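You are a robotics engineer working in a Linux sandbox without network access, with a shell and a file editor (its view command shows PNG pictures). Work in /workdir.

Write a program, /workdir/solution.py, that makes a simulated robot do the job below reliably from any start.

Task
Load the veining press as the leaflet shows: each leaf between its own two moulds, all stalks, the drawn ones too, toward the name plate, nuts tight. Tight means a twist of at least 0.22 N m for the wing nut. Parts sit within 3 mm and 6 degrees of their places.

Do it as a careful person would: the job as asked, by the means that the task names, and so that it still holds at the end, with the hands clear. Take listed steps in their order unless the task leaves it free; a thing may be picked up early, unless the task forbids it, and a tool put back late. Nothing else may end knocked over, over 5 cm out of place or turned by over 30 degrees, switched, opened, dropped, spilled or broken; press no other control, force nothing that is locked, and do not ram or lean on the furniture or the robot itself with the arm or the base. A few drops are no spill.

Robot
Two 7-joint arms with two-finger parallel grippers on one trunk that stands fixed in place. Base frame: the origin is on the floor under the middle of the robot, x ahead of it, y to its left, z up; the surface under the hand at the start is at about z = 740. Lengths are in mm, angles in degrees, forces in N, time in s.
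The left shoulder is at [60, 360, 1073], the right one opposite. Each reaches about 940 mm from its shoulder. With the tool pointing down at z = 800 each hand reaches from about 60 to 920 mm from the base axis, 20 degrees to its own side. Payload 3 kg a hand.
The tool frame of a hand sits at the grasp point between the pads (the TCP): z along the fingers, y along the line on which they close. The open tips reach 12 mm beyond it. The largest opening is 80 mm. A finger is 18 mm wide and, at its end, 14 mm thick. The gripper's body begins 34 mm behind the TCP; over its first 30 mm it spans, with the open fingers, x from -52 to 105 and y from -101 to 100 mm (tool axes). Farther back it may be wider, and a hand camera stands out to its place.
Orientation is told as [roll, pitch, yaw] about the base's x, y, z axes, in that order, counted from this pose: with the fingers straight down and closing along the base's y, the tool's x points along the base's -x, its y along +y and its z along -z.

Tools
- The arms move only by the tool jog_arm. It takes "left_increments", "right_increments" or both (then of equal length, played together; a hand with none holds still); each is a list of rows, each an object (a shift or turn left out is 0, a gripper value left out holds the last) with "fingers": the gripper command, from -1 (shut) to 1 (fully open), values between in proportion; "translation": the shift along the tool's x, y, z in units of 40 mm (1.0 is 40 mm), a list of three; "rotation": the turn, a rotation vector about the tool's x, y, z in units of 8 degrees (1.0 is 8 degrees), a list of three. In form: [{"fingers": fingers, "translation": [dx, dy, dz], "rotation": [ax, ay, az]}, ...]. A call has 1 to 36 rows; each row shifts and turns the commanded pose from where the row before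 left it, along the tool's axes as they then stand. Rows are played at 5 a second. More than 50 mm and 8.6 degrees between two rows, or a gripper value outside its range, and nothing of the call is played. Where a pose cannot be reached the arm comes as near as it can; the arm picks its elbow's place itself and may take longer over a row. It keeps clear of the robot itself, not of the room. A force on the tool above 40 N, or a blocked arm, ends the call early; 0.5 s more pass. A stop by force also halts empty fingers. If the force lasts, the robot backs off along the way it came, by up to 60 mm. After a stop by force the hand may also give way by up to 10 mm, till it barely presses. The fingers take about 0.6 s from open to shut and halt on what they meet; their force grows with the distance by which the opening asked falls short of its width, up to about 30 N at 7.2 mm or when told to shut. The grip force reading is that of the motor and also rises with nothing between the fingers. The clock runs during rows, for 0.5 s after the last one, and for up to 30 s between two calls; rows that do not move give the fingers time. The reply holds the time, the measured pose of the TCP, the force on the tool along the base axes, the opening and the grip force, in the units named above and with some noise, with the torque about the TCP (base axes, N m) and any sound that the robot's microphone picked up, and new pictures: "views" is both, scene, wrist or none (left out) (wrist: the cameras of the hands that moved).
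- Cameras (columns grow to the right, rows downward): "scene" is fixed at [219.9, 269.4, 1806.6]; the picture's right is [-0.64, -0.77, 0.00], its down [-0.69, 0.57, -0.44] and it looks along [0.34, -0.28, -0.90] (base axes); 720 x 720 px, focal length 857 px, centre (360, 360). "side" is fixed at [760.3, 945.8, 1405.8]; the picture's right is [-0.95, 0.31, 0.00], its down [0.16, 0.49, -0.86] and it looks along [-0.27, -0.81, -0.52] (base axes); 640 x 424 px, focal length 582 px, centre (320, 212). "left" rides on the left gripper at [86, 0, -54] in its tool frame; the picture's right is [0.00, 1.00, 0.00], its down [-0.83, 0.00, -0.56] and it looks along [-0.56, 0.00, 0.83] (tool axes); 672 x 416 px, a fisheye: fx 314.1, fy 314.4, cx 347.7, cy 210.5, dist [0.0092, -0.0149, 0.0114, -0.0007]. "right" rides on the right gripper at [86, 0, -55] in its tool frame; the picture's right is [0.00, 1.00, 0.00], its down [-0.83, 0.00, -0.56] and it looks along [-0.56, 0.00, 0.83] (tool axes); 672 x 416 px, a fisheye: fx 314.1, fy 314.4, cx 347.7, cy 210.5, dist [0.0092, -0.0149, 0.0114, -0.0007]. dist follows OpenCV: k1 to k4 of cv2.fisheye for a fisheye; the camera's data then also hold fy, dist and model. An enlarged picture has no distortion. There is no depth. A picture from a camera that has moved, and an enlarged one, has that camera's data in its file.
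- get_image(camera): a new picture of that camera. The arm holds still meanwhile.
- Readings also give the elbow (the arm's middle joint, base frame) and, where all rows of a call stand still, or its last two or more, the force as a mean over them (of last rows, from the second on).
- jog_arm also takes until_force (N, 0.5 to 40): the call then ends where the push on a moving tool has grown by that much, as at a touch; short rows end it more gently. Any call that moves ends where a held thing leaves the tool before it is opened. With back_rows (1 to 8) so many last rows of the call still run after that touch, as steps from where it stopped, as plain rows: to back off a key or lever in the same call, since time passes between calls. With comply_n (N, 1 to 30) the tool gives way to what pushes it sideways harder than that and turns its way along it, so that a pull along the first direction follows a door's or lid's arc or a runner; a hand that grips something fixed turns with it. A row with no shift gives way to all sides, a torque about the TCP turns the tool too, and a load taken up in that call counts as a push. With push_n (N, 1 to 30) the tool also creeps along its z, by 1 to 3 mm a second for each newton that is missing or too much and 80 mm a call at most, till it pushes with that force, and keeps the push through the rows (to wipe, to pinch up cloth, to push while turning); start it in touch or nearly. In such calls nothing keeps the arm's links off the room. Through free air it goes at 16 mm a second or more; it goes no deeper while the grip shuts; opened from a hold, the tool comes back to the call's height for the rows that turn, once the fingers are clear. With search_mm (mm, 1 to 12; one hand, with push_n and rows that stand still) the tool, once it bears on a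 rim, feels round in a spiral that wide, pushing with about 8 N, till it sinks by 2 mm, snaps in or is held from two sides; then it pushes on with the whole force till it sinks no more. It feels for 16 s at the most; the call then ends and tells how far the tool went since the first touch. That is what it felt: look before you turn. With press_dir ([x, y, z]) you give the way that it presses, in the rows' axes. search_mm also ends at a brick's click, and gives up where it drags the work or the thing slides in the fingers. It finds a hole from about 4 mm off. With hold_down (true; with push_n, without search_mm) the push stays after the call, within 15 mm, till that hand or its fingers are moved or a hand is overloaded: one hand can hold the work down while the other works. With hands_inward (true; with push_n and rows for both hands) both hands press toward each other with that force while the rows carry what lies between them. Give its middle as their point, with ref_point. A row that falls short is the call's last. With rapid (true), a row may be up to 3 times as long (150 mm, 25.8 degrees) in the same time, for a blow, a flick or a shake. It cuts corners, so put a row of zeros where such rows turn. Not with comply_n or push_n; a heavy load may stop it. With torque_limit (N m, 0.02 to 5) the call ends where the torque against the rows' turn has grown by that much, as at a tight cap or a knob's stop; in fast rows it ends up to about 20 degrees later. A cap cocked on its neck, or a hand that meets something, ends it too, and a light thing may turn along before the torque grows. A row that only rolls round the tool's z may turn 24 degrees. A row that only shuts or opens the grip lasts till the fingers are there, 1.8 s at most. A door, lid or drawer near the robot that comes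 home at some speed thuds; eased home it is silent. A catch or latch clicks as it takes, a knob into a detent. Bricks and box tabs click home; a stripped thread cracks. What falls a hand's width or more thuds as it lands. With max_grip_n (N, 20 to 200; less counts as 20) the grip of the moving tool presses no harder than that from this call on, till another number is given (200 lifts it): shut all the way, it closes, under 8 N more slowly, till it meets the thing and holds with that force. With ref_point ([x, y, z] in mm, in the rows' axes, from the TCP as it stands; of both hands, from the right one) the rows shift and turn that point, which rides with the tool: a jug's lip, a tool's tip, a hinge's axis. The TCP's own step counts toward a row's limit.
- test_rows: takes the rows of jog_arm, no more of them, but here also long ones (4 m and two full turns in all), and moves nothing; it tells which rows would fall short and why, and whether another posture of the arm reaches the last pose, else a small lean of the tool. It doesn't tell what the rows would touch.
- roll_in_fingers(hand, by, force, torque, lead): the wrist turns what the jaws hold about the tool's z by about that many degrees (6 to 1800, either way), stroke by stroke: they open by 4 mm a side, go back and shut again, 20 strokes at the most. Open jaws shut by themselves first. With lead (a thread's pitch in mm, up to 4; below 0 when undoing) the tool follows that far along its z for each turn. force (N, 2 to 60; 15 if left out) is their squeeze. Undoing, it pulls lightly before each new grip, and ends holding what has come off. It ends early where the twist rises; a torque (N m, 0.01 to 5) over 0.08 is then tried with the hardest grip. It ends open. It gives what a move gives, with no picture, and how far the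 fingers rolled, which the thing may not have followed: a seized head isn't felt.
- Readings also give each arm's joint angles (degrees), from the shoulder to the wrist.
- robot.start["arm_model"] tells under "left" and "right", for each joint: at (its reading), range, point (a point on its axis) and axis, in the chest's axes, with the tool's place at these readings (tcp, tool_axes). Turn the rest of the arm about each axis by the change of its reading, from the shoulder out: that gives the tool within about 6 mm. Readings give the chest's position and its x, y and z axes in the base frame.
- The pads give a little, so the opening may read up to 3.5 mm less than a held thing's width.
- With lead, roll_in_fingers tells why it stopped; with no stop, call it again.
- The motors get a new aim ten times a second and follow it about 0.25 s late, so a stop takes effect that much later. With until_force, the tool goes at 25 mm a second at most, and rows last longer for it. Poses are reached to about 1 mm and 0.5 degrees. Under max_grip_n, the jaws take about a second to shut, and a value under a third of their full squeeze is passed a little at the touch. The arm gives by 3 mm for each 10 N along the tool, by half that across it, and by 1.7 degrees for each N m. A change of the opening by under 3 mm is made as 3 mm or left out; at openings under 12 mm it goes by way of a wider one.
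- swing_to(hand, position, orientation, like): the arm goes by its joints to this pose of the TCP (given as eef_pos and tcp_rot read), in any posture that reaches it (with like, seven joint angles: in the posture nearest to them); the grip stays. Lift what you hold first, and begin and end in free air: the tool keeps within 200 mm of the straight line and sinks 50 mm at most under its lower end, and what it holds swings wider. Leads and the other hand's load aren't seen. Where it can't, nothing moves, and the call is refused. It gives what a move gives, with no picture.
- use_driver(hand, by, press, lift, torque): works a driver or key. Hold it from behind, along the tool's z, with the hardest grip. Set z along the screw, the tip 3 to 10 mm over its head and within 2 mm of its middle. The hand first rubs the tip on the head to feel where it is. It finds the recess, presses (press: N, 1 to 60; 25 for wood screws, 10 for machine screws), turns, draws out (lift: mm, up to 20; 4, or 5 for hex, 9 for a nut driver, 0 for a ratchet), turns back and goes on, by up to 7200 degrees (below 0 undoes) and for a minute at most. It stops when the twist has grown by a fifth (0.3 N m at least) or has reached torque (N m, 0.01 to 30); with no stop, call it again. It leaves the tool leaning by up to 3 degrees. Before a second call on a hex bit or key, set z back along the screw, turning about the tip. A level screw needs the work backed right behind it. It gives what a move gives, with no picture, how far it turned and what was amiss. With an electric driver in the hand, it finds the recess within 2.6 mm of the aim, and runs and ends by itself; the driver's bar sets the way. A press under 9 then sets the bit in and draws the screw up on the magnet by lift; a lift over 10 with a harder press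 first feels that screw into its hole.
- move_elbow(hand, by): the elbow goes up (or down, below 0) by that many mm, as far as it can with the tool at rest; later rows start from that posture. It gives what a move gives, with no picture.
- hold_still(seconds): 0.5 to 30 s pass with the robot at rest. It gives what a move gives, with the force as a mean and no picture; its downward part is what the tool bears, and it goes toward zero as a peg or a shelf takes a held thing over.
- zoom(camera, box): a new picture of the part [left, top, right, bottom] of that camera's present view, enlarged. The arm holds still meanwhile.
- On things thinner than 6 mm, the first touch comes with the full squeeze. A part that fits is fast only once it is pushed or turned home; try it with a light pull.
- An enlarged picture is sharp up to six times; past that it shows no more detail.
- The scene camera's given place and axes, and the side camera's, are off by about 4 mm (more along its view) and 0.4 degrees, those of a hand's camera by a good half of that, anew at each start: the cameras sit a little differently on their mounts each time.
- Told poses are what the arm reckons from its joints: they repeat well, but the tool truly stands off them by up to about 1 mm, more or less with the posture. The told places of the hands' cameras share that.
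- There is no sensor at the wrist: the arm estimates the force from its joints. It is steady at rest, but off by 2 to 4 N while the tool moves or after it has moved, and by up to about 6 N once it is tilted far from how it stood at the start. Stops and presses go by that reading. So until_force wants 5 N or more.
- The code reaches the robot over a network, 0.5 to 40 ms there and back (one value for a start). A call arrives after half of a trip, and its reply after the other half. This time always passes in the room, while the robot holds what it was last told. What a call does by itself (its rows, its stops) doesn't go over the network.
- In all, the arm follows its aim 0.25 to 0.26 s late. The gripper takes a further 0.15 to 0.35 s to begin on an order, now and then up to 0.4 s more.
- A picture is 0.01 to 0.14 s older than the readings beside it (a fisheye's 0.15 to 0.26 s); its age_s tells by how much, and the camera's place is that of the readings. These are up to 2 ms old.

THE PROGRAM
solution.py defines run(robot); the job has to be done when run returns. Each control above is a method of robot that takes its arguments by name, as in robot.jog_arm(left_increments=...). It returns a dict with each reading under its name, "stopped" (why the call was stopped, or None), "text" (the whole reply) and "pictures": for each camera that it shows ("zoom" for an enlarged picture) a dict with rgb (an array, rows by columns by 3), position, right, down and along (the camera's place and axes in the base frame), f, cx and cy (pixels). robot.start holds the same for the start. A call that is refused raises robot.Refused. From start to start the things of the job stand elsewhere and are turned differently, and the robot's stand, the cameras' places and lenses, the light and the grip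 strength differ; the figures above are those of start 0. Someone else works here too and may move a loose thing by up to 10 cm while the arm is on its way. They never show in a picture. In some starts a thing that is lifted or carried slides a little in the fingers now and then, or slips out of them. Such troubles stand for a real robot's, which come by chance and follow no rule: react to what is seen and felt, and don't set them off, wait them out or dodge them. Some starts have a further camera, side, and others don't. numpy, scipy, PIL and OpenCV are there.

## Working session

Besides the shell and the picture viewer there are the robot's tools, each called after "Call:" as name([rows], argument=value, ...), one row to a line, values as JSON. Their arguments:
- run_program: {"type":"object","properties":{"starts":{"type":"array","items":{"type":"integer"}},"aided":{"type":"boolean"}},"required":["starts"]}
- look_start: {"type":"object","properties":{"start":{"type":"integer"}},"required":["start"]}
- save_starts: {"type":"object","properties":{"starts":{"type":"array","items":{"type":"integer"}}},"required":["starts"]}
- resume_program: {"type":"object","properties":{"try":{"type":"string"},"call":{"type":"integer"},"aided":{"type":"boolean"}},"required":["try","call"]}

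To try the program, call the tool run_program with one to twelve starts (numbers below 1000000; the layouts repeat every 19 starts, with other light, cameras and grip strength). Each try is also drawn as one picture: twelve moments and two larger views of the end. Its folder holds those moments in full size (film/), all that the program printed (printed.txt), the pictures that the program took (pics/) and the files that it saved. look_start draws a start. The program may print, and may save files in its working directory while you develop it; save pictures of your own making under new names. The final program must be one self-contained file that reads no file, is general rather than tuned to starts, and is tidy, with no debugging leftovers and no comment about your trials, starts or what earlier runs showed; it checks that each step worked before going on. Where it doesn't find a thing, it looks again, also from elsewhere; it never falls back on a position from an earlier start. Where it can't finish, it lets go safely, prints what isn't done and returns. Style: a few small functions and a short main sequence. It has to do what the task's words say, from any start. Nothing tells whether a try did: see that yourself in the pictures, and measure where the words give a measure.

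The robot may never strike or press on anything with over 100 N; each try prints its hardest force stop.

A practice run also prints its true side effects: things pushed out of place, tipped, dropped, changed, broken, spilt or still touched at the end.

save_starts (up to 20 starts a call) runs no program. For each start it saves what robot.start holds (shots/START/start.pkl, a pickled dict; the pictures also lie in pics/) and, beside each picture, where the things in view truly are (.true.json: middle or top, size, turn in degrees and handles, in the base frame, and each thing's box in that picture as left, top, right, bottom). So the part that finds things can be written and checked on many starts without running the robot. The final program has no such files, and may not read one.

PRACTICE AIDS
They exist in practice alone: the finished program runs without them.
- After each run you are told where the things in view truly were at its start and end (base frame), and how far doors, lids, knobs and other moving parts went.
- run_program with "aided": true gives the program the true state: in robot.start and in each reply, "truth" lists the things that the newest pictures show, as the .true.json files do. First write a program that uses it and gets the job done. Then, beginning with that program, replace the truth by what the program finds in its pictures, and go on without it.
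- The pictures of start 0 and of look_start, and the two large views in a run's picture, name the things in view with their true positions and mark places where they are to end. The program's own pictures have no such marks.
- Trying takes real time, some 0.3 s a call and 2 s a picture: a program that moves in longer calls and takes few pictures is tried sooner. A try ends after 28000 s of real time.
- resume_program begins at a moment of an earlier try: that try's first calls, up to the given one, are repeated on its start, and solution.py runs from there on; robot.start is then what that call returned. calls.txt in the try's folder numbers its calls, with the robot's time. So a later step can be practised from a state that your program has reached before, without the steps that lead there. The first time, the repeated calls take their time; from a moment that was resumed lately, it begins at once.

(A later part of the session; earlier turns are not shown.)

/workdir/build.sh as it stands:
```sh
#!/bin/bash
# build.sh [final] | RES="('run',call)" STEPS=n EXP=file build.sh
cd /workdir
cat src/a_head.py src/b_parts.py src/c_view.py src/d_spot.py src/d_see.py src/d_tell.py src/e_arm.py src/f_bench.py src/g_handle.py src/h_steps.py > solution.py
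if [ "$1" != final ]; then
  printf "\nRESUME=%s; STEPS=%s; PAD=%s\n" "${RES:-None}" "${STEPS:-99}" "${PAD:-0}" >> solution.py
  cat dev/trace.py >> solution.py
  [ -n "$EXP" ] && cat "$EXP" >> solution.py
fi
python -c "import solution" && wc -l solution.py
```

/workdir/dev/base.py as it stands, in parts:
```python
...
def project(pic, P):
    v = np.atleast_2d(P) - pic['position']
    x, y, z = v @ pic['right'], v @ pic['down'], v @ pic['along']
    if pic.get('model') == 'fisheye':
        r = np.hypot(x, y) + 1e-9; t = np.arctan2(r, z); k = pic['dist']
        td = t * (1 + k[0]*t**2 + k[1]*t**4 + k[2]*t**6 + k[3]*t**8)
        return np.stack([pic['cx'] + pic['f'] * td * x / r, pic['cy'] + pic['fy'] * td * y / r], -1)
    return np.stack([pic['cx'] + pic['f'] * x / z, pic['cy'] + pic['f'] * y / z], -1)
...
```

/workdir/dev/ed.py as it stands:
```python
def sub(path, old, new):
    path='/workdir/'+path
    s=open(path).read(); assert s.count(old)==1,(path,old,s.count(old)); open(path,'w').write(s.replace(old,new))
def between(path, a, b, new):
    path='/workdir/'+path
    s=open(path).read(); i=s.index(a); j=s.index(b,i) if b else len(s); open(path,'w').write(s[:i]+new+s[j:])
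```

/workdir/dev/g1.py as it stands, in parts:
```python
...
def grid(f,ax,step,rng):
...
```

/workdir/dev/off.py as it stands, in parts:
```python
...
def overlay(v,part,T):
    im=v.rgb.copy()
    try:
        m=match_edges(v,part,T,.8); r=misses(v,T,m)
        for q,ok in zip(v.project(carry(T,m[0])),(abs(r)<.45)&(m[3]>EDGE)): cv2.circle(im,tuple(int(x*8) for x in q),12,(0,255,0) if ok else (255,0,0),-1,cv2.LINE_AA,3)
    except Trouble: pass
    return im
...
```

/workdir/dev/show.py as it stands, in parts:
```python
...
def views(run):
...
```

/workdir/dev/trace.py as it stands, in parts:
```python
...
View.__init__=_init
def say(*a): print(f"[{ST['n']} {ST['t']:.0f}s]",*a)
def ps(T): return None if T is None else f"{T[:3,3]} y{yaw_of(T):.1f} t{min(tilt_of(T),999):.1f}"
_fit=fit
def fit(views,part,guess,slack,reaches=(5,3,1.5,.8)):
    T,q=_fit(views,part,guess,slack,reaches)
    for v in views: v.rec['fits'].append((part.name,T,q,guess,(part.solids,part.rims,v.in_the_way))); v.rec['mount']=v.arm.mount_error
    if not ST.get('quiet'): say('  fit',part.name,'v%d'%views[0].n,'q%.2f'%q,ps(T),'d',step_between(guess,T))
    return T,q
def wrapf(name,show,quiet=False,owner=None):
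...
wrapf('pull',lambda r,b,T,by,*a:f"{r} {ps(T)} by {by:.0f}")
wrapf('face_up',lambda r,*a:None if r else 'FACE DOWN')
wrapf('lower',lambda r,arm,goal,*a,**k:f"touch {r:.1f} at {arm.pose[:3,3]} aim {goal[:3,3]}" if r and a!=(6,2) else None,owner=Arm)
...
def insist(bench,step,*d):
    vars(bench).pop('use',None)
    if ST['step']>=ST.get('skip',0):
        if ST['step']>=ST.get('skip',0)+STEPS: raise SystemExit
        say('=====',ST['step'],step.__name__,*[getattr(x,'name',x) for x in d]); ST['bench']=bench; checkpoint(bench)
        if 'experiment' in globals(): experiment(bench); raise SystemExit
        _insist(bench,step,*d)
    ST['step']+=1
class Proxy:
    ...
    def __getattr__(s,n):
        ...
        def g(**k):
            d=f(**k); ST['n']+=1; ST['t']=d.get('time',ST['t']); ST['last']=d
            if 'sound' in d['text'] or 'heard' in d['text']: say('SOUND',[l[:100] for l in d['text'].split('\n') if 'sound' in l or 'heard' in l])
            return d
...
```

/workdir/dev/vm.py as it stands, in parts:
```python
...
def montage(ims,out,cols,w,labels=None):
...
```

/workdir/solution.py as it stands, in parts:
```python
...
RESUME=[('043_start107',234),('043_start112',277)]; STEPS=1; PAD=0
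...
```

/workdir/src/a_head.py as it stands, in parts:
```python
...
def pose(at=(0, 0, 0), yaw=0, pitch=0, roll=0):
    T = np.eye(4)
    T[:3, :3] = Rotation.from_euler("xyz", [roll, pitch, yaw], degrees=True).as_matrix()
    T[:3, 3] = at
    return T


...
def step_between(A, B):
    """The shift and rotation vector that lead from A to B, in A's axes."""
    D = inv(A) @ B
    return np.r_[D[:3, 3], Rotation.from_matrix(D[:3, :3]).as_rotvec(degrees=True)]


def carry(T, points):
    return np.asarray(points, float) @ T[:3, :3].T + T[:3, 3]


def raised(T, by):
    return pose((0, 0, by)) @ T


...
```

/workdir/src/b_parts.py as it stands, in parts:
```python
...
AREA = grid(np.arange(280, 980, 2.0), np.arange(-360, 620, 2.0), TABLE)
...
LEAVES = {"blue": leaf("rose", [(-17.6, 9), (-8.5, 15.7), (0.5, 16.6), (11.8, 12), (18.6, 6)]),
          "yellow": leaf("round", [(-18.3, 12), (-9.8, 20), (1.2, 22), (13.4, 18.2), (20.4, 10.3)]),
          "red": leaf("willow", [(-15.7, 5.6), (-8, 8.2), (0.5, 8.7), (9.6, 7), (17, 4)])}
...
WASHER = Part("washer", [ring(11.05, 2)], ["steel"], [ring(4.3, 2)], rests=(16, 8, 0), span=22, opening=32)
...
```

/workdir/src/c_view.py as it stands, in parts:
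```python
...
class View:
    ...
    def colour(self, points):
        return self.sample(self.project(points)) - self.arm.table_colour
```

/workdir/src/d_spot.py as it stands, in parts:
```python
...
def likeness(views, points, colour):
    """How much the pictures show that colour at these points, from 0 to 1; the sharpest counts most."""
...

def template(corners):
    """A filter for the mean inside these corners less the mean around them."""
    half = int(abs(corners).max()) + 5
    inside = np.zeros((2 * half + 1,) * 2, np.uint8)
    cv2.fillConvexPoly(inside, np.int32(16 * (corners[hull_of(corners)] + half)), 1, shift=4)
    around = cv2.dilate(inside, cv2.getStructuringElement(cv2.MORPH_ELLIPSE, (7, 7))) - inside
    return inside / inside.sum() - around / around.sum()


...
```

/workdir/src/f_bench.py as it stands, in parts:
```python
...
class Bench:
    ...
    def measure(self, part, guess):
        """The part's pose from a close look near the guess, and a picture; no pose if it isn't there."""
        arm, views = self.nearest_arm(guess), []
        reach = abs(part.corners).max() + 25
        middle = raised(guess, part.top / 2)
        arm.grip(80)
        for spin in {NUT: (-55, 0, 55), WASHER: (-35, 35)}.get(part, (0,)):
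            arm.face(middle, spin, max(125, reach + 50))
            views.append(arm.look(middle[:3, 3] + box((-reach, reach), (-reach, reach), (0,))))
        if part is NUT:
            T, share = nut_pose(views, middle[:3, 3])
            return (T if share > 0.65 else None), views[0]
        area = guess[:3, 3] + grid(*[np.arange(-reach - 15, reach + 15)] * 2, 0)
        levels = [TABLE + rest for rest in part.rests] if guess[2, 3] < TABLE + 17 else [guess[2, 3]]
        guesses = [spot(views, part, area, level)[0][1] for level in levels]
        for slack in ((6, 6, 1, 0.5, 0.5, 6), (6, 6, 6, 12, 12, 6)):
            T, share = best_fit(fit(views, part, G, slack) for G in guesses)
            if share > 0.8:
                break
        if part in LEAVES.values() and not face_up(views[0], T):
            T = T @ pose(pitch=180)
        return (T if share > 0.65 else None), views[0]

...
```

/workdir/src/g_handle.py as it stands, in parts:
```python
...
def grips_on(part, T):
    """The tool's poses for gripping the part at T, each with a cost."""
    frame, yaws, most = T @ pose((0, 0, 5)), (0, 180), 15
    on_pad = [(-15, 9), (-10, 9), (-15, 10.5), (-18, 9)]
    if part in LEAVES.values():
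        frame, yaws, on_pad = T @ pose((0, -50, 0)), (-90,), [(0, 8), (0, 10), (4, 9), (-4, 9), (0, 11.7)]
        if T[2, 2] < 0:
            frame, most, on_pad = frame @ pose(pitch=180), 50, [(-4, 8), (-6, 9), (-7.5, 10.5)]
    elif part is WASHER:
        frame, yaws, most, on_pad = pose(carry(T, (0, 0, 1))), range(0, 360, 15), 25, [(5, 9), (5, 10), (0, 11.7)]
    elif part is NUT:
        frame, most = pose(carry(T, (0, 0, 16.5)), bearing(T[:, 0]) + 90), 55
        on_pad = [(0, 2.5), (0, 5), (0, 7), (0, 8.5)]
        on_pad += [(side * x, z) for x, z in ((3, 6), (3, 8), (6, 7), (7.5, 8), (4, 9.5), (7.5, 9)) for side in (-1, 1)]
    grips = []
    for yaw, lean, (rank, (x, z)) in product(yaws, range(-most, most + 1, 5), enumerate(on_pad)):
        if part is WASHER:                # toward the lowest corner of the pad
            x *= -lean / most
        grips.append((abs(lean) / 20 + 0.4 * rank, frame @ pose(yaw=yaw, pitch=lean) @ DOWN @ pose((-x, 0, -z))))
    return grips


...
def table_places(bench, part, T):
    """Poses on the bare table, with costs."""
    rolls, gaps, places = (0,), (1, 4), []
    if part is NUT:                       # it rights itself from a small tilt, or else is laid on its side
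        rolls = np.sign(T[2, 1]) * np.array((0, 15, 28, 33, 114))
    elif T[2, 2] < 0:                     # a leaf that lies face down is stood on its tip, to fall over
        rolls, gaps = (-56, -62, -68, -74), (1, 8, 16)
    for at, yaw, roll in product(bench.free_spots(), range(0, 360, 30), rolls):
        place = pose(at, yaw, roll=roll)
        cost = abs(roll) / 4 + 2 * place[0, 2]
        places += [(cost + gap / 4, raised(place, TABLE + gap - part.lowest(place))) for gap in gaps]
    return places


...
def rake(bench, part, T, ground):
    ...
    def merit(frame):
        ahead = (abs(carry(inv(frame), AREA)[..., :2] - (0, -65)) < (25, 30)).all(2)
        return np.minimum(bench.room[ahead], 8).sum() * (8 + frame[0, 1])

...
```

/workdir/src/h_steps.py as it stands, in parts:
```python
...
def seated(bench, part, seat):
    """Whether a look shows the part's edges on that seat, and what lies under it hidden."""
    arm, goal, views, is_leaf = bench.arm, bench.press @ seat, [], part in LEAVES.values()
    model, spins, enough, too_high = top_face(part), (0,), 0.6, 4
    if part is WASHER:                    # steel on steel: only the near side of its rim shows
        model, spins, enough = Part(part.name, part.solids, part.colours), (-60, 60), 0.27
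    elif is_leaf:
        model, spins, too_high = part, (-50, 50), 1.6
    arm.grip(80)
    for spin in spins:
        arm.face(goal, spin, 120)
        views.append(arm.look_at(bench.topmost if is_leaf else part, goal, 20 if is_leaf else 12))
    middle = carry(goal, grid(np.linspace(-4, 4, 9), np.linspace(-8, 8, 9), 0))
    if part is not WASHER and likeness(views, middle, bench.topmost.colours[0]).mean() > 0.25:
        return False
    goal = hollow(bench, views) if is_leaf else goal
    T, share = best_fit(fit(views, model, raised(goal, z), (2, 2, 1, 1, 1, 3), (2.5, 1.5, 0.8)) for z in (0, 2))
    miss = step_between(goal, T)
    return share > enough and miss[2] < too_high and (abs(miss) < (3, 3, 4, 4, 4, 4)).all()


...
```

Call:
resume_program(try="043_start107", call=234)

```text
start 107: the program ran to its end; ended at 400 s after 39 calls; force stops 0; side effects: none; picture: runs/044_start107/film.png
truly, at the start (base frame, mm): veining press base middle [521.0, 222.0, 789.0], turned 156.0 degrees; blue lower mould middle [633.0, 483.0, 745.0], turned -78.0 degrees; wired rose leaf middle [681.0, 163.0, 755.0], turned -104.0 degrees; blue upper mould middle [734.0, -5.0, 745.0], turned -97.0 degrees; yellow lower mould middle [730.0, 431.0, 745.0], turned -80.0 degrees; wired round leaf middle [717.0, 307.0, 755.0], turned -104.0 degrees; yellow upper mould middle [440.0, 12.0, 745.0], turned -75.0 degrees; red lower mould middle [526.0, 440.0, 745.0], turned -108.0 degrees; wired willow leaf middle [699.0, 235.0, 755.0], turned -104.0 degrees; red upper mould middle [573.0, -34.0, 745.0], turned -73.0 degrees; press bar middle [810.0, 232.0, 746.0], turned -93.0 degrees; washer middle [816.0, 466.0, 757.0], turned -90.0 degrees; washer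 middle [816.0, 66.0, 757.0], turned -90.0 degrees; wing nut middle [816.0, 405.0, 759.0], turned -90.0 degrees; wing nut middle [816.0, 5.0, 759.0], turned -90.0 degrees; red rose pick middle [727.0, -277.0, 769.0], turned -90.0 degrees
truly, at the end (base frame, mm): veining press base middle [521.0, 222.0, 789.0], turned 156.0 degrees; blue lower mould middle [520.0, 222.0, 763.0], turned 155.0 degrees; wired rose leaf middle [529.0, 241.0, 766.0], turned 155.0 degrees; blue upper mould middle [520.0, 222.0, 773.0], turned 156.0 degrees; yellow lower mould middle [520.0, 221.0, 783.0], turned 156.0 degrees; wired round leaf middle [528.0, 239.0, 786.0], turned 155.0 degrees; yellow upper mould middle [440.0, 12.0, 745.0], turned -75.0 degrees; red lower mould middle [526.0, 440.0, 745.0], turned -108.0 degrees; wired willow leaf middle [699.0, 235.0, 755.0], turned -104.0 degrees; red upper mould middle [573.0, -34.0, 745.0], turned -73.0 degrees; press bar middle [810.0, 232.0, 746.0], turned -93.0 degrees; washer middle [816.0, 466.0, 757.0], turned -90.0 degrees; washer middle [816.0, 66.0, 757.0], turned -90.0 degrees; wing nut middle [816.0, 405.0, 759.0], turned -90.0 degrees; wing nut middle [816.0, 5.0, 759.0], turned -90.0 degrees; cork block middle [717.0, 230.0, 747.0], turned -104.0 degrees
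[234 0s] ===== 5 lay_leaf round leaf
[234 0s] candidates round leaf [[738, 302], [702, 158], [720, 230], [620, -306], [622, 256]]
[238 346s] measure round leaf v4 [736.8 302.2 755.2] y-103.9 t0.2 q1.00
[239 346s] plan 35 grips: left grip [688.2 314.2 763. ] y-193.9 t0.2 w-190 goal [520.5 222.2 787.6] y-204.4 t0.0 w76 lean 0
[244 356s]   fit round leaf v5 q0.96 [736.5 302.  755.5] y-103.9 t0.3 d [ 0.2 -0.2  0.3  0.  -0.  -0. ]
[249 364s] take round leaf w 3.7
[255 376s]   fit press v6 q0.84 [520.7 223.4 740.4] y-204.5 t0.0 d [ 0.3 -1.2  0.4 -0.  -0.  -0. ]
[255 376s]   fit press v6 q0.85 [520.8 223.6 740.3] y-204.5 t0.0 d [ 0.4 -1.4  0.3 -0.  -0.  -0.1]
[257 377s]   fit round leaf v8 q0.93 [431.7 218.5 883.1] y-203.8 t0.6 d [ 0.6  0.2  0.2 -0.1 -0.6  0.4]
[257 377s]   fit round leaf v8 q0.94 [431.5 218.4 883.4] y-204.0 t0.2 d [ 0.8  0.3  0.5  0.2 -0.   0.2]
[261 381s]   fit yellow mould v9 q0.93 [519.5 221.2 778.7] y-204.3 t0.0 d [0.1 2.7 0.4 0.  0.  0.2]
[273 400s]   fit yellow mould v10 q0.86 [519.3 221.9 778.5] y-204.4 t0.0 d [ 0.6  2.2  0.2 -0.   0.   0.1]
[273 400s]   fit round leaf v10 q0.96 [519.8 221.4 787. ] y-204.6 t1.0 d [-0.6  0.2  0.4  0.5  0.9 -0.2]
[273 400s]   fit round leaf v10 q0.92 [519.5 221.3 788.3] y-204.5 t1.3 d [-0.4  0.4 -0.3  1.   0.8 -0.1]
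END real 42 s
```

Call:
resume_program(try="043_start112", call=277)

```text
start 112: the program ran to its end; ended at 525 s after 97 calls; force stops 0; side effects: none; picture: runs/045_start112/film.png
truly, at the start (base frame, mm): veining press base middle [508.0, 44.0, 789.0], turned -143.0 degrees; blue lower mould middle [651.0, 305.0, 745.0], turned -101.0 degrees; wired rose leaf middle [695.0, 24.0, 755.0], turned -80.0 degrees; blue upper mould middle [735.0, -174.0, 745.0], turned -105.0 degrees; yellow lower mould middle [736.0, 317.0, 745.0], turned -89.0 degrees; wired round leaf middle [670.0, 170.0, 755.0], turned -80.0 degrees; yellow upper mould middle [547.0, -152.0, 745.0], turned -94.0 degrees; red lower mould middle [420.0, 267.0, 745.0], turned -68.0 degrees; wired willow leaf middle [683.0, 97.0, 755.0], turned -80.0 degrees; red upper mould middle [637.0, -154.0, 745.0], turned -98.0 degrees; press bar middle [813.0, 113.0, 746.0], turned -86.0 degrees; washer middle [804.0, 309.0, 757.0], turned -88.0 degrees; washer middle [816.0, -84.0, 757.0], turned -90.0 degrees; wing nut middle [808.0, 264.0, 755.0], turned 83.0 degrees; wing nut middle [816.0, -145.0, 759.0], turned -90.0 degrees; cork block middle [700.0, 100.0, 747.0], turned -80.0 degrees
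truly, at the end (base frame, mm): veining press base middle [508.0, 44.0, 789.0], turned -143.0 degrees; blue lower mould middle [507.0, 44.0, 763.0], turned -144.0 degrees; wired rose leaf middle [495.0, 61.0, 766.0], turned -144.0 degrees; blue upper mould middle [507.0, 44.0, 773.0], turned -143.0 degrees; yellow lower mould middle [508.0, 44.0, 783.0], turned -143.0 degrees; wired round leaf middle [496.0, 60.0, 786.0], turned -144.0 degrees; yellow upper mould middle [547.0, -152.0, 745.0], turned -94.0 degrees; red lower mould middle [420.0, 267.0, 745.0], turned -68.0 degrees; wired willow leaf middle [683.0, 97.0, 755.0], turned -80.0 degrees; red upper mould middle [637.0, -154.0, 745.0], turned -98.0 degrees; press bar middle [813.0, 113.0, 746.0], turned -86.0 degrees; washer middle [804.0, 309.0, 757.0], turned -88.0 degrees; washer middle [816.0, -84.0, 757.0], turned -90.0 degrees; wing nut middle [808.0, 264.0, 755.0], turned 83.0 degrees; wing nut middle [816.0, -145.0, 759.0], turned -90.0 degrees; cork block middle [700.0, 100.0, 747.0], turned -80.0 degrees
[277 0s] ===== 5 lay_leaf round leaf
[277 0s] candidates round leaf [[690, 174], [714, 34], [590, 166]]
[281 386s] measure round leaf v4 [689.6 173.7 755. ] y-80.2 t0.2 q1.00
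[284 393s] plan 35 grips: right grip [639.6 165.1 762.8] y-170.2 t5.2 w-148 goal [507.4  44.6 787.8] y-143.4 t0.0 w-80 lean 5
[289 403s]   fit round leaf v5 q0.96 [689.  174.2 755.4] y-80.2 t0.2 d [-0.5 -0.5  0.4 -0.2 -0.   0. ]
[294 411s] take round leaf w 3.7
[295 412s] jog stopped in row 4 (right hand): the held thing left the tool; the commanded pose is now the measured one
Setback: the right arm was stopped: stopped in row 4 (right hand): the held thing left the tool; the commanded pose is now the measured one
[319 446s]   fit press v10 q0.94 [507.3  44.1 740.4] y-143.6 t0.0 d [ 0.3  0.4  0.4  0.   0.  -0.2]
[319 446s]   fit press v10 q0.94 [507.3  44.1 740.4] y-143.6 t0.0 d [ 0.3  0.4  0.4  0.   0.  -0.2]
[326 456s] candidates round leaf [[632, 152], [532, 152], [702, 106], [604, 80]]
[330 462s] measure round leaf v14 None q0.52
[335 468s] measure round leaf v15 [631.4 154.3 741.3] y-85.8 t0.1 q1.00
[339 476s] plan 2 grips: right grip [582.5 150.7 754.2] y-175.8 t5.0 w-140 goal [507.3  44.1 787.4] y-143.6 t0.0 w-80 lean 5
[344 485s]   fit round leaf v16 q0.97 [631.4 154.6 742.8] y-86.0 t0.8 d [-0.3  0.   0.3 -0.8 -0.  -0.2]
[347 489s] lower touch 2.0 at [582.3 150.5 753.4] aim [582.5 151.2 751.4]
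[350 494s] take round leaf w 3.7
[356 501s]   fit press v17 q0.97 [507.1  44.6 740.8] y-143.5 t0.0 d [-0.1 -0.5  0.8 -0.  -0.   0.1]
[356 501s]   fit press v17 q0.97 [507.1  44.7 740.8] y-143.4 t0.0 d [-0.1 -0.6  0.8 -0.  -0.   0.1]
[358 502s]   fit round leaf v19 q0.88 [472.4 -43.1 880.9] y-142.9 t3.7 d [ 0.1 -0.1  0.1 -0.6  3.4  0.8]
[358 502s]   fit round leaf v19 q0.93 [471.9 -43.1 880.8] y-143.6 t6.1 d [ 0.5 -0.4  0.  -0.4  5.9  0. ]
[362 506s]   fit yellow mould v20 q0.90 [508.   44.2 778.7] y-143.4 t0.0 d [-0.4  0.9 -0.2  0.  -0.   0. ]
[374 525s]   fit yellow mould v21 q0.89 [507.4  44.4 779.1] y-143.4 t0.0 d [-0.1  0.4  0.3  0.   0.   0. ]
[374 525s]   fit round leaf v21 q1.00 [506.9  44.1 787.4] y-144.6 t1.1 d [ 0.6 -0.   0.3  0.5  0.9 -1.2]
[374 525s]   fit round leaf v21 q0.92 [506.8  43.7 788.8] y-144.6 t1.2 d [ 0.9  0.2 -0.3  0.8  0.8 -1.1]
END real 89 s
```

```bash
cd /workdir/dev; cat > t_l2.py <<'E'
from show import *
ims=[]
for run,i in (('044_start107',10),('045_start112',21)):
    V=views(run); vs=[V[i],V[i+1]]
    F=V.recs[i]['fits']
    for v in vs:
        for f in F[1:3]:
            part=LEAVES['yellow']; T=f[1]
            im=overlay(v,part,T); c=v.project(carry(T,(0,-12,0))).astype(int)
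            ims.append(cv2.resize(im[max(c[1]-170,0):c[1]+170,max(c[0]-170,0):c[0]+170],(480,480)))
    print(v.rgb.shape)
    for z in (0,1,2,3):
      for sl in (1,4):
        T,q=fit(vs,part,raised(F[1][3],z),(2,2,sl,1,1,3),(2.5,1.5,.8)); print(z,sl,step_between(F[1][3],T),round(q,2))
montage(ims,'/tmp/a.png',4,480)
E
python t_l2.py
```

```text
(672, 672, 3)
0 1 [-0.54  0.32  0.45  0.47  0.79 -0.3 ] 0.95
0 4 [-0.49  0.34  0.84  0.7   0.85 -0.28] 0.96
1 1 [-0.46  0.4   1.1   0.84  0.87 -0.26] 0.96
1 4 [-0.44  0.41  1.19  0.88  0.85 -0.27] 0.97
2 1 [-0.35  0.56  1.83  0.93  0.73 -0.15] 0.93
2 4 [-0.37  0.55  1.72  0.95  0.76 -0.17] 0.93
3 1 [-0.27  0.45  2.34  0.82  0.75 -0.01] 0.93
3 4 [-0.34  0.48  1.94  0.9   0.79 -0.11] 0.92
(672, 672, 3)
0 1 [ 0.71  0.04  0.65  0.6   0.92 -1.26] 0.97
0 4 [ 0.89  0.07  1.5   0.62  0.81 -1.18] 0.92
1 1 [ 0.81  0.09  1.34  0.62  0.85 -1.13] 0.94
1 4 [ 0.91  0.16  1.88  0.82  0.82 -1.12] 0.92
2 1 [ 0.87  0.21  2.08  0.94  0.84 -1.04] 0.93
2 4 [ 0.88  0.22  2.3   1.02  0.84 -1.  ] 0.92
3 1 [ 0.81  0.02  3.23  0.83  0.91 -0.5 ] 0.9
3 4 [ 0.99 -0.15  4.43 -0.32  0.77  0.09] 0.79
```

View /tmp/a.png

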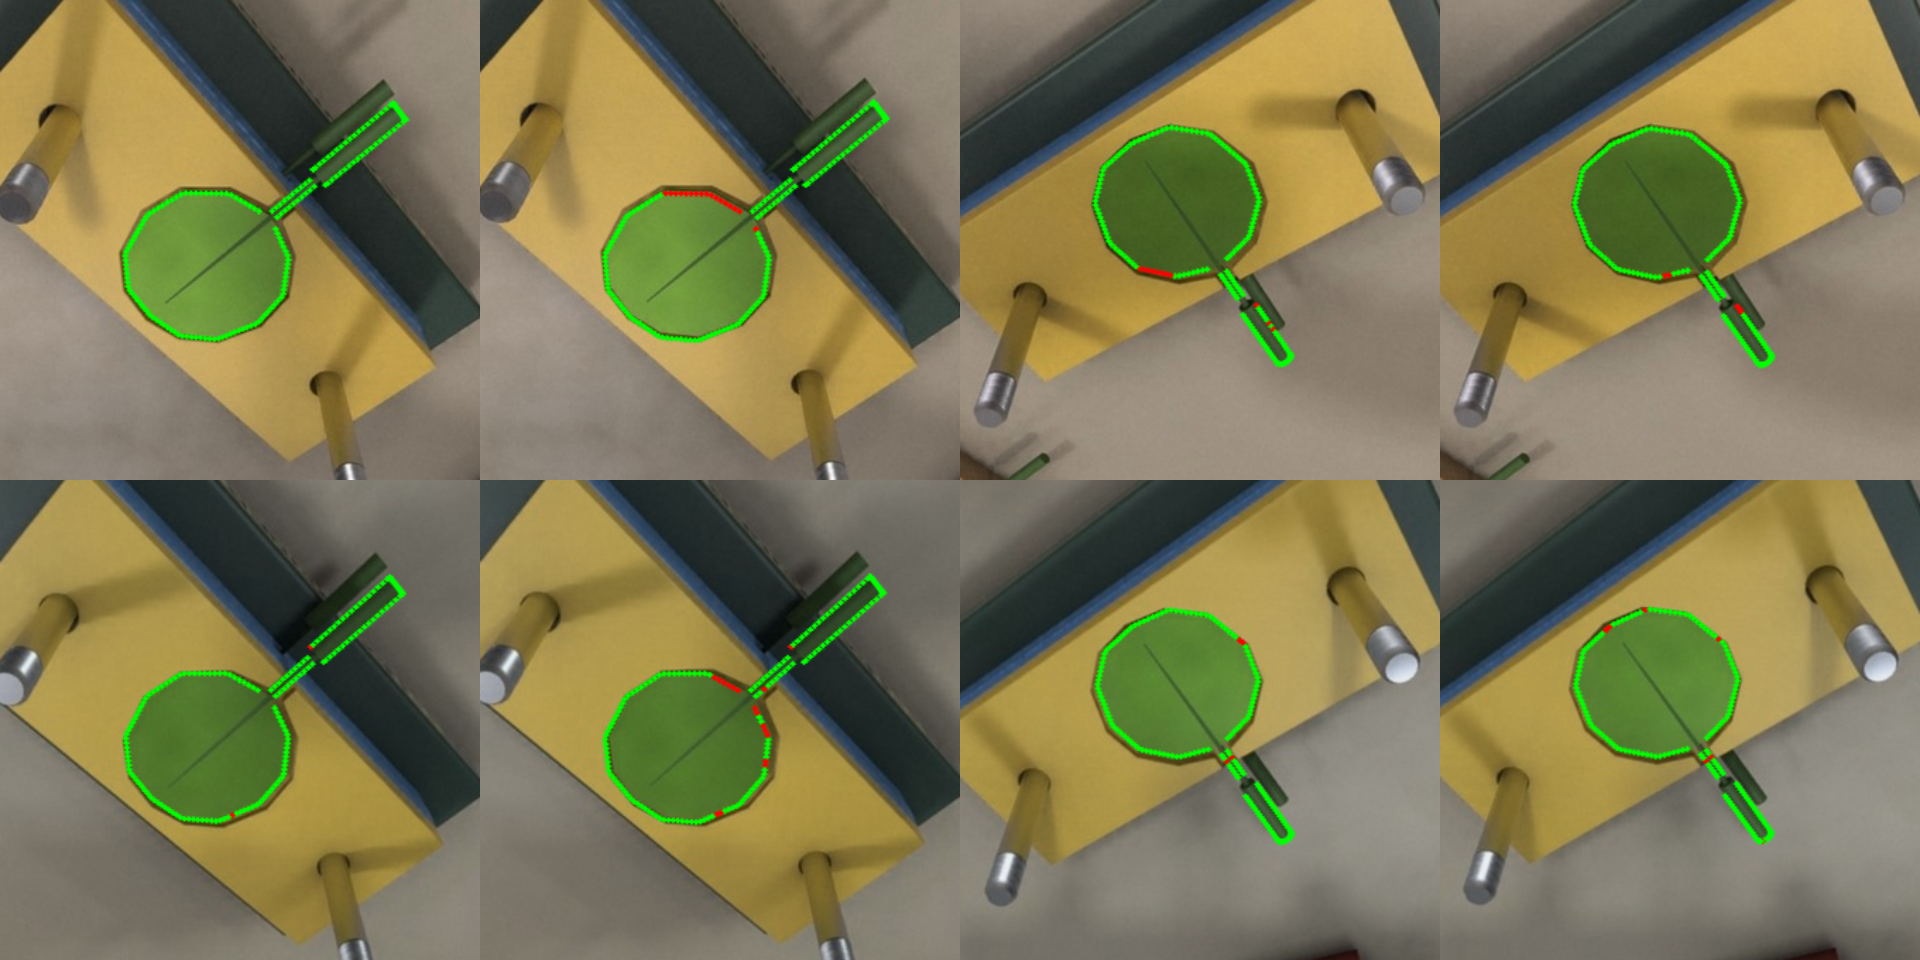

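```bash
cd /workdir/dev; cat > e7.py <<'E'
from ed import *
sub('src/f_bench.py','''        if part in LEAVES.values() and not face_up(views[0], T):
            T = T @ pose(pitch=180)
''','''        if part in LEAVES.values():       # its hollow has the same outline, but not its colour
            share *= shows(views, T, part.colours[0]) > 0.3
            T = T if face_up(views[0], T) else T @ pose(pitch=180)
''')
sub('src/d_spot.py','''def template(''','''def shows(views, T, colour):
    """How much the patch around a pose has that colour."""
    return likeness(views, carry(T, grid(np.linspace(-4, 4, 9), np.linspace(-8, 8, 9), 0)), colour).mean()


def template(''')
sub('src/h_steps.py','''    middle = carry(goal, grid(np.linspace(-4, 4, 9), np.linspace(-8, 8, 9), 0))
    if part is not WASHER and likeness(views, middle, bench.topmost.colours[0]).mean() > 0.25:
''','''    if part is not WASHER and shows(views, goal, bench.topmost.colours[0]) > 0.25:
''')
sub('dev/trace.py',"wrapf('face_up'","wrapf('shows',lambda r,v,T,c:f'{c} {r:.2f}' if c in('rose','round','willow') and not ST.get('noshow') else None)\nwrapf('face_up'")
E
python e7.py; cat > x_flip.py <<'E'
_fu=face_up
def face_up(v,T):
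    ST['fu']=ST.get('fu',0)+1
    return _fu(v,T) if ST['fu']>1 else False
E
cd ..; grep "=====" runs/043_start104/printed.txt | grep leaf;  grep "=====" runs/043_start106/printed.txt | grep leaf; RES="[('043_start104',119),('043_start106',352)]" STEPS=1 EXP=dev/x_flip.py ./build.sh
```

```text
[120 162s] ===== 2 lay_leaf rose leaf
[234 334s] ===== 5 lay_leaf round leaf
[340 488s] ===== 8 lay_leaf willow leaf
[126 169s] ===== 2 lay_leaf rose leaf
[240 340s] ===== 5 lay_leaf round leaf
[349 500s] ===== 8 lay_leaf willow leaf
1403 solution.py
```

```bash
cd /workdir; RES="[('043_start104',120),('043_start106',349)]" STEPS=1 PAD=0 EXP=dev/x_flip.py ./build.sh
```

```text
1403 solution.py
```

Call:
resume_program(try="043_start104", call=120)

```text
start 104: the program ran to its end; ended at 2299 s after 1268 calls; force stops 0; side effects: none; picture: runs/046_start104/film.png
truly, at the start (base frame, mm): veining press base middle [533.0, 173.0, 789.0], turned -137.0 degrees; blue lower mould middle [636.0, 401.0, 745.0], turned -78.0 degrees; wired rose leaf middle [697.0, 73.0, 755.0], turned -93.0 degrees; blue upper mould middle [727.0, -121.0, 745.0], turned 100.0 degrees; yellow lower mould middle [727.0, 358.0, 745.0], turned -95.0 degrees; wired round leaf middle [704.0, 221.0, 755.0], turned -93.0 degrees; yellow upper mould middle [524.0, -11.0, 745.0], turned -85.0 degrees; red lower mould middle [520.0, 368.0, 745.0], turned -115.0 degrees; wired willow leaf middle [700.0, 147.0, 755.0], turned -93.0 degrees; red upper mould middle [624.0, -58.0, 745.0], turned -79.0 degrees; press bar middle [812.0, 115.0, 746.0], turned -93.0 degrees; washer middle [814.0, 306.0, 757.0], turned -89.0 degrees; washer middle [816.0, -34.0, 757.0], turned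 -90.0 degrees; wing nut middle [815.0, 245.0, 759.0], turned -89.0 degrees; wing nut middle [799.0, -115.0, 753.0], turned -42.0 degrees; red rose pick middle [727.0, -377.0, 769.0], turned -90.0 degrees
truly, at the end (base frame, mm): veining press base middle [533.0, 173.0, 789.0], turned -137.0 degrees; blue lower mould middle [533.0, 172.0, 763.0], turned -137.0 degrees; wired rose leaf middle [286.0, 28.0, 742.0], turned -57.0 degrees; blue upper mould middle [727.0, -121.0, 745.0], turned 100.0 degrees; yellow lower mould middle [727.0, 358.0, 745.0], turned -95.0 degrees; wired round leaf middle [704.0, 221.0, 755.0], turned -93.0 degrees; yellow upper mould middle [524.0, -11.0, 745.0], turned -85.0 degrees; red lower mould middle [520.0, 368.0, 745.0], turned -115.0 degrees; wired willow leaf middle [700.0, 147.0, 755.0], turned -93.0 degrees; red upper mould middle [624.0, -58.0, 745.0], turned -79.0 degrees; press bar middle [812.0, 115.0, 746.0], turned -93.0 degrees; washer middle [814.0, 306.0, 757.0], turned -89.0 degrees; washer middle [816.0, -34.0, 757.0], turned -90.0 degrees; wing nut middle [815.0, 245.0, 759.0], turned -89.0 degrees; wing nut middle [799.0, -115.0, 753.0], turned -42.0 degrees; wreath arc middle [555.0, -495.0, 751.0], turned 0.0 degrees
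 60
[1304 2154s] shows rose 0.99
[1304 2154s] face_up FACE DOWN
[1304 2154s] measure rose leaf v135 [273.5  -8.6 741.7] y-267.5 t180.0 q1.00
[1304 2154s] plan 4 grips: none
[1304 2154s] plan 4 grips: none
[1305 2154s] plan 115 grips: left grip [309.6 -33.6 755.6] y-90.0 t20.0 w-32 goal [309.6  37.8 740. ] y-180.0 t0.0 w-37 lean 20
[1314 2171s] pull True [309.6 -25.2 740. ] y-180.0 t0.0 by 60
[1319 2178s] shows rose 0.99
[1319 2178s] face_up FACE DOWN
[1319 2178s] measure rose leaf v136 [266.7  16.9 741.4] y-235.5 t179.8 q1.00
[1319 2178s] plan 4 grips: none
[1319 2178s] plan 4 grips: none
[1323 2186s] plan 115 grips: left grip [285.5  56.4 755.6] y-60.0 t20.0 w-7 goal [321.2  -5.4 740. ] y30.0 t0.0 w-6 lean 20
[1331 2202s] pull True [289.7  49.2 740. ] y30.0 t0.0 by 60
[1336 2208s] shows rose 0.97
[1336 2208s] face_up FACE DOWN
[1336 2208s] measure rose leaf v137 [274.6  -9.5 741.5] y85.4 t179.9 q1.00
[1336 2208s] plan 4 grips: none
[1336 2208s] plan 4 grips: none
[1337 2208s] plan 115 grips: left grip [310.6 -34.3 755.6] y-90.0 t20.0 w-32 goal [310.6  37.  740. ] y-180.0 t0.0 w-37 lean 20
[1346 2225s] pull True [310.6 -26.  740. ] y-180.0 t0.0 by 60
[1353 2238s] shows rose 0.99
[1353 2238s] face_up FACE DOWN
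[1353 2238s] measure rose leaf v138 [268.   16.7 741.6] y-236.4 t179.8 q1.00
[1353 2238s] plan 4 grips: none
[1353 2238s] plan 4 grips: none
[1354 2238s] plan 115 grips: left grip [286.8  56.3 755.6] y-60.0 t20.0 w-7 goal [322.5  -5.5 740. ] y30.0 t0.0 w-6 lean 20
[1363 2256s] pull True [291.  49. 740.] y30.0 t0.0 by 60
[1368 2261s] shows rose 0.98
[1368 2261s] face_up FACE DOWN
[1368 2261s] measure rose leaf v139 [277.5 -10.  741.6] y86.4 t179.9 q1.00
[1368 2261s] plan 4 grips: none
[1368 2261s] plan 4 grips: none
[1369 2261s] plan 115 grips: left grip [313.6 -34.9 755.6] y-90.0 t20.0 w-33 goal [313.6  36.5 740. ] y-180.0 t0.0 w-37 lean 20
[1378 2279s] pull True [313.6 -26.5 740. ] y-180.0 t0.0 by 60
[1379 2283s] park left twisted [-144.7, 56.3, 130.6, 153.0, -40.8, 75.5, 14.6]
[1385 2296s] shows rose 0.99
[1385 2296s] face_up FACE DOWN
[1385 2296s] measure rose leaf v140 [270.9  16.7 741.4] y-237.4 t179.8 q1.00
Setback: no grip was found for the rose leaf
Stopped: too many setbacks. Not done: rose leaf, upper blue mould, lower yellow mould, round leaf, upper yellow mould, lower red mould, willow leaf, upper red mould, press bar, looking for the small parts, washer, washer, wing nut, wing nut, last check of a nut, last check of a nut
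END real 1174 s
```

```bash
cd /workdir; grep -v "shows\|fit press" runs/046_start104/printed.txt | head -34 | cut -c1-190
```

```text
[120 0s] ===== 2 lay_leaf rose leaf
[120 0s] candidates rose leaf [[718, 74], [722, 140], [618, 76], [726, 222], [626, 222]]
[125 170s] measure rose leaf v4 [717.9  73.  754.2] y-92.3 t179.9 q1.00
[125 170s] plan 49 grips: none
[126 170s] plan 49 grips: left grip [665.1  75.1 762.5] y-182.3 t45.1 w-157 goal [ 392.  -114.   762.1] y90.0 t74.0 w-127 lean 61
[131 181s]   fit rose leaf v5 q0.98 [718.5  72.6 754.3] y-92.4 t179.6 d [-0.3  0.7 -0.2 -0.3 -0.   0.1]
[137 192s] take rose leaf w 4.1
[139 193s]   fit rose leaf v6 q0.98 [718.5  71.7 880.6] y-92.2 t178.9 d [ 0.1  0.2 -0.2 -0.7  0.1 -0.2]
[139 193s]   fit rose leaf v6 q1.00 [718.5  71.7 881. ] y-92.2 t178.7 d [ 0.1  0.1 -0.6 -0.9  0.4 -0.2]
[154 222s] face_up FACE DOWN
[154 222s] measure rose leaf v7 [ 409.6 -117.6  742.2] y85.0 t179.7 q1.00
[154 222s] plan 5 grips: none
[154 222s] plan 5 grips: none
[155 222s] plan 115 grips: right grip [ 479.9 -120.8  755.6] y-0.0 t20.0 w30 goal [ 408.6 -120.8  740. ] y-90.0 t0.0 w34 lean 20
[164 240s] pull True [ 471.6 -120.8  740. ] y-90.0 t0.0 by 60
[169 246s] face_up FACE DOWN
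[169 246s] measure rose leaf v8 [ 350.7 -105.3  741.7] y75.2 t180.0 q1.00
[169 246s] plan 4 grips: none
[169 246s] plan 4 grips: none
[173 254s] plan 115 grips: left grip [ 419.6 -114.6  755.6] y-180.0 t20.0 w-127 goal [ 348.3 -114.6  740. ] y-90.0 t0.0 w-122 lean 20
[181 272s] pull True [ 411.3 -114.6  740. ] y-90.0 t0.0 by 60
[188 286s] face_up FACE DOWN
[188 286s] measure rose leaf v9 [305.3 -78.8 741.1] y43.2 t179.9 q1.00
[188 286s] plan 4 grips: none
[188 286s] plan 4 grips: none
[192 294s] plan 115 grips: left grip [347.5 -75.  755.6] y-120.0 t20.0 w-63 goal [ 311.8 -136.8  740. ] y-30.0 t0.0 w-58 lean 20
[200 311s] pull True [343.3 -82.2 740. ] y-30.0 t0.0 by 60
[201 316s]   short left [ 2.1 -0.8 -2.8 -0.3 -0.2 -0.2] [ 380.  480. 1050.] y0.0 t0.0 F [ 0.4 -3.2 -0.1]
[207 324s] face_up FACE DOWN
[207 324s] measure rose leaf v10 [286.9 -94.  741.2] y17.3 t179.8 q0.99
[207 324s] plan 4 grips: none
[207 324s] plan 4 grips: none
[208 324s] plan 115 grips: right grip [ 283.7 -152.6  755.6] y60.0 t20.0 w-17 goal [319.4 -90.8 740. ] y-210.0 t0.0 w-14 lean 20
[217 341s] pull True [ 287.9 -145.3  740. ] y-210.0 t0.0 by 60
```

```bash
cd /workdir/dev; cat > e8.py <<'E'
from ed import *
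sub('src/g_handle.py','50, [(-4, 8), (-6, 9), (-7.5, 10.5)]','50, [(-4, 8), (-6, 9), (-8, 11), (0, 11.7)]')
sub('src/g_handle.py','(-56, -62, -68, -74), (1, 8, 16)','(-56, -62, -68, -74, 180), (1, 8, 16)')
sub('src/g_handle.py','''< (25, 30)).all(2)
''','''< (25, 30)).all(2) & (AREA[..., 0] > 360)
''')
sub('dev/trace.py',"    if ST['step']>=ST.get('skip',0):\n","    if ST['step']>=ST.get('skip',0):\n        ST['n0']=ST['n']\n")
sub('dev/trace.py',"            d=f(**k); ST['n']+=1;","            if RESUME and ST['n']-ST.get('n0',ST['n'])>450: print('TOO LONG'); raise SystemExit\n            d=f(**k); ST['n']+=1;")
sub('dev/trace.py',"def say(*a): print(f\"[{ST['n']} {ST['t']:.0f}s]\",*a)","""BUF=[]
def say(*a): print(f"[{ST['n']} {ST['t']:.0f}s]",*a)""")
E
python e8.py; cd ..; RES="[('043_start104',120),('043_start106',349)]" STEPS=1 PAD=25 EXP=dev/x_flip.py ./build.sh
```

```text
1406 solution.py
```

Call:
resume_program(try="043_start104", call=120)

```text
start 104: the program ran to its end; ended at 359 s after 125 calls; force stops 0; side effects: none; picture: runs/047_start104/film.png
truly, at the start (base frame, mm): veining press base middle [533.0, 173.0, 789.0], turned -137.0 degrees; blue lower mould middle [636.0, 401.0, 745.0], turned -78.0 degrees; wired rose leaf middle [697.0, 73.0, 755.0], turned -93.0 degrees; blue upper mould middle [727.0, -121.0, 745.0], turned 100.0 degrees; yellow lower mould middle [727.0, 358.0, 745.0], turned -95.0 degrees; wired round leaf middle [704.0, 221.0, 755.0], turned -93.0 degrees; yellow upper mould middle [524.0, -11.0, 745.0], turned -85.0 degrees; red lower mould middle [520.0, 368.0, 745.0], turned -115.0 degrees; wired willow leaf middle [700.0, 147.0, 755.0], turned -93.0 degrees; red upper mould middle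 [624.0, -58.0, 745.0], turned -79.0 degrees; press bar middle [812.0, 115.0, 746.0], turned -93.0 degrees; washer middle [814.0, 306.0, 757.0], turned -89.0 degrees; washer middle [816.0, -34.0, 757.0], turned -90.0 degrees; wing nut middle [815.0, 245.0, 759.0], turned -89.0 degrees; wing nut middle [799.0, -115.0, 753.0], turned -42.0 degrees; red rose pick middle [727.0, -377.0, 769.0], turned -90.0 degrees
truly, at the end (base frame, mm): veining press base middle [533.0, 173.0, 789.0], turned -137.0 degrees; blue lower mould middle [533.0, 172.0, 763.0], turned -137.0 degrees; wired rose leaf middle [520.0, 186.0, 766.0], turned -137.0 degrees; blue upper mould middle [727.0, -121.0, 745.0], turned 100.0 degrees; yellow lower mould middle [727.0, 358.0, 745.0], turned -95.0 degrees; wired round leaf middle [704.0, 221.0, 755.0], turned -93.0 degrees; yellow upper mould middle [524.0, -11.0, 745.0], turned -85.0 degrees; red lower mould middle [520.0, 368.0, 745.0], turned -115.0 degrees; wired willow leaf middle [700.0, 147.0, 755.0], turned -93.0 degrees; red upper mould middle [624.0, -58.0, 745.0], turned -79.0 degrees; press bar middle [812.0, 115.0, 746.0], turned -93.0 degrees; washer middle [814.0, 306.0, 757.0], turned -89.0 degrees; washer middle [816.0, -34.0, 757.0], turned -90.0 degrees; wing nut middle [815.0, 245.0, 759.0], turned -89.0 degrees; wing nut middle [799.0, -115.0, 753.0], turned -42.0 degrees; cork block middle [718.0, 146.0, 747.0], turned -93.0 degrees
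............................................................
....................................................................................................
....................................................................................................
....................................................................................................
....................................................................................................
....................................................................................................
....................................................................................................
....................................................................................................
....................................................................................................
....................................................................................................
....................................................................................................
....................................................................................................
....................................................................................................
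....................................................................................................
....................................................................................................
....................................................................................................
....................................................................................................
....................................................................................................
....................................................................................................
....................................................................................................
....................................................................................................
....................................................................................................
....................................................................................................
....................................................................................................
....................................................................................................
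END real 137 s
```

```bash
cd /workdir; grep -v "shows\|fit press\|^\.\.\." runs/047_start104/printed.txt | head -44 | cut -c1-170
```

```text
[120 0s] ===== 2 lay_leaf rose leaf
[120 0s] candidates rose leaf [[718, 74], [722, 140], [618, 76], [726, 222], [626, 222]]
[125 170s] measure rose leaf v4 [718.   73.1 754.3] y-92.3 t179.9 q1.00
[125 170s] plan 66 grips: none
[126 170s] plan 66 grips: left grip [665.2  75.3 762.6] y-182.3 t45.1 w-157 goal [ 392.  -114.   762.1] y90.0 t74.0 w-127 lean 61
[131 182s]   fit rose leaf v5 q0.98 [718.7  72.7 754.4] y-92.4 t179.6 d [-0.4  0.7 -0.2 -0.3 -0.   0.1]
[137 192s] take rose leaf w 4.1
[139 193s]   fit rose leaf v6 q0.98 [719.   73.2 879.6] y-92.1 t179.2 d [ 0.  -0.3 -0.2 -0.5 -0.1 -0.2]
[139 193s]   fit rose leaf v6 q1.00 [718.7  73.2 880.2] y-92.1 t178.6 d [ 0.  -0.5 -0.8 -1.   0.5 -0.2]
[154 222s] face_up FACE DOWN
[154 222s] measure rose leaf v7 [ 410.6 -115.6  742.2] y88.5 t179.7 q1.00
[154 222s] plan 13 grips: none
[155 222s] plan 13 grips: right grip [ 452.5 -116.7  753.5] y-1.5 t0.3 w33 goal [ 508.  -216.   743.5] y-210.0 t180.0 w-39 lean 0
[161 231s]   fit rose leaf v8 q0.98 [ 410.3 -115.4  742.3] y88.1 t179.6 d [-0.2  0.3  0.1  0.1 -0.1  0.4]
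[164 235s] lower touch 1.7 at [ 452.2 -116.4  752.1] aim [ 452.3 -116.8  750.4]
[167 241s] take rose leaf w 3.8
[169 242s]   fit rose leaf v9 q0.95 [ 410.1 -115.5  875.4] y87.9 t179.0 d [-0.2 -0.1  0.1  0.3 -0.7  0.2]
[169 242s]   fit rose leaf v9 q0.94 [ 410.2 -115.5  875.3] y87.9 t178.9 d [-0.2 -0.2  0.2  0.4 -0.7  0.2]
[180 258s] face_up FACE DOWN
[180 258s] measure rose leaf v10 [ 507.5 -216.4  742.2] y-210.2 t179.8 q1.00
[180 258s] plan 16 grips: none
[181 258s] plan 16 grips: right grip [ 534.3 -170.4  755.8] y59.8 t49.8 w-38 goal [ 508.  -216.   762.1] y90.0 t74.0 w-163 lean 56
[187 268s]   fit rose leaf v11 q1.00 [ 508.3 -216.3  742.1] y-209.9 t179.9 d [ 0.7 -0.4  0.3 -0.2  0.  -0.3]
[190 273s] lower touch 2.0 at [ 534.7 -170.   754.5] aim [ 534.9 -170.2  752.5]
[193 279s] take rose leaf w 3.6
[195 280s]   fit rose leaf v12 q1.00 [ 508.  -216.4  872.5] y-210.3 t179.8 d [ 0.2  0.1  0.2 -0.   0.2  0.3]
[195 280s]   fit rose leaf v12 q1.00 [ 508.  -216.5  872. ] y-210.2 t179.6 d [ 0.2  0.2  0.7 -0.4  0.1  0.3]
[208 307s] measure rose leaf v13 [ 525.8 -217.7  742. ] y-269.3 t0.2 q0.98
[209 307s] plan 5 grips: right grip [ 575.7 -217.1  754.3] y0.7 t0.2 w15 goal [534.2 172.7 767.6] y-136.8 t0.0 w-81 lean 0
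[215 315s]   fit rose leaf v14 q0.99 [ 525.5 -217.6  742.3] y-269.4 t0.3 d [ 0.1  0.3 -0.1 -0.   0.1 -0.2]
[221 325s] take rose leaf w 3.8
[229 335s]   fit rose leaf v17 q0.96 [619.7 198.6 881.4] y-136.7 t0.3 d [-0.5  0.2 -0.1 -0.1  0.  -0.1]
[229 335s]   fit rose leaf v17 q0.97 [619.8 198.6 881.3] y-136.6 t0.6 d [-0.5  0.3 -0.2 -0.3 -0.5 -0. ]
[233 339s]   fit blue mould v18 q0.84 [533.5 171.3 758.9] y-137.4 t0.0 d [-0.   1.6  1.1 -0.   0.  -0.1]
[245 359s]   fit blue mould v19 q0.86 [532.9 171.6 758.4] y-137.3 t0.0 d [ 0.1  1.   0.6 -0.   0.  -0.1]
[245 359s]   fit rose leaf v19 q1.00 [533.3 171.3 766.3] y-137.5 t0.7 d [-0.   0.5 -0.1  0.7  0.2 -0.1]
[245 359s]   fit rose leaf v19 q1.00 [533.2 171.1 766.9] y-137.6 t1.0 d [ 0.2  0.5 -1.5  1.   0.1 -0.2]
END real 137 s
```

```bash
cd /workdir; RES="[('043_start112',1238),('043_start107',444)]" STEPS=1 PAD=25 ./build.sh; cat > dev/lg.sh <<'E'
#!/bin/bash
for r in /workdir/runs/$1*; do echo "## $r"; grep -v "shows\|  fit \|^\.\.\.\|grip_wings\|nut_pose\|nut board\|measure_boards" $r/printed.txt | head -${2:-44} | cut -c1-165; done
E
chmod +x dev/lg.sh
```

```text
1402 solution.py
```

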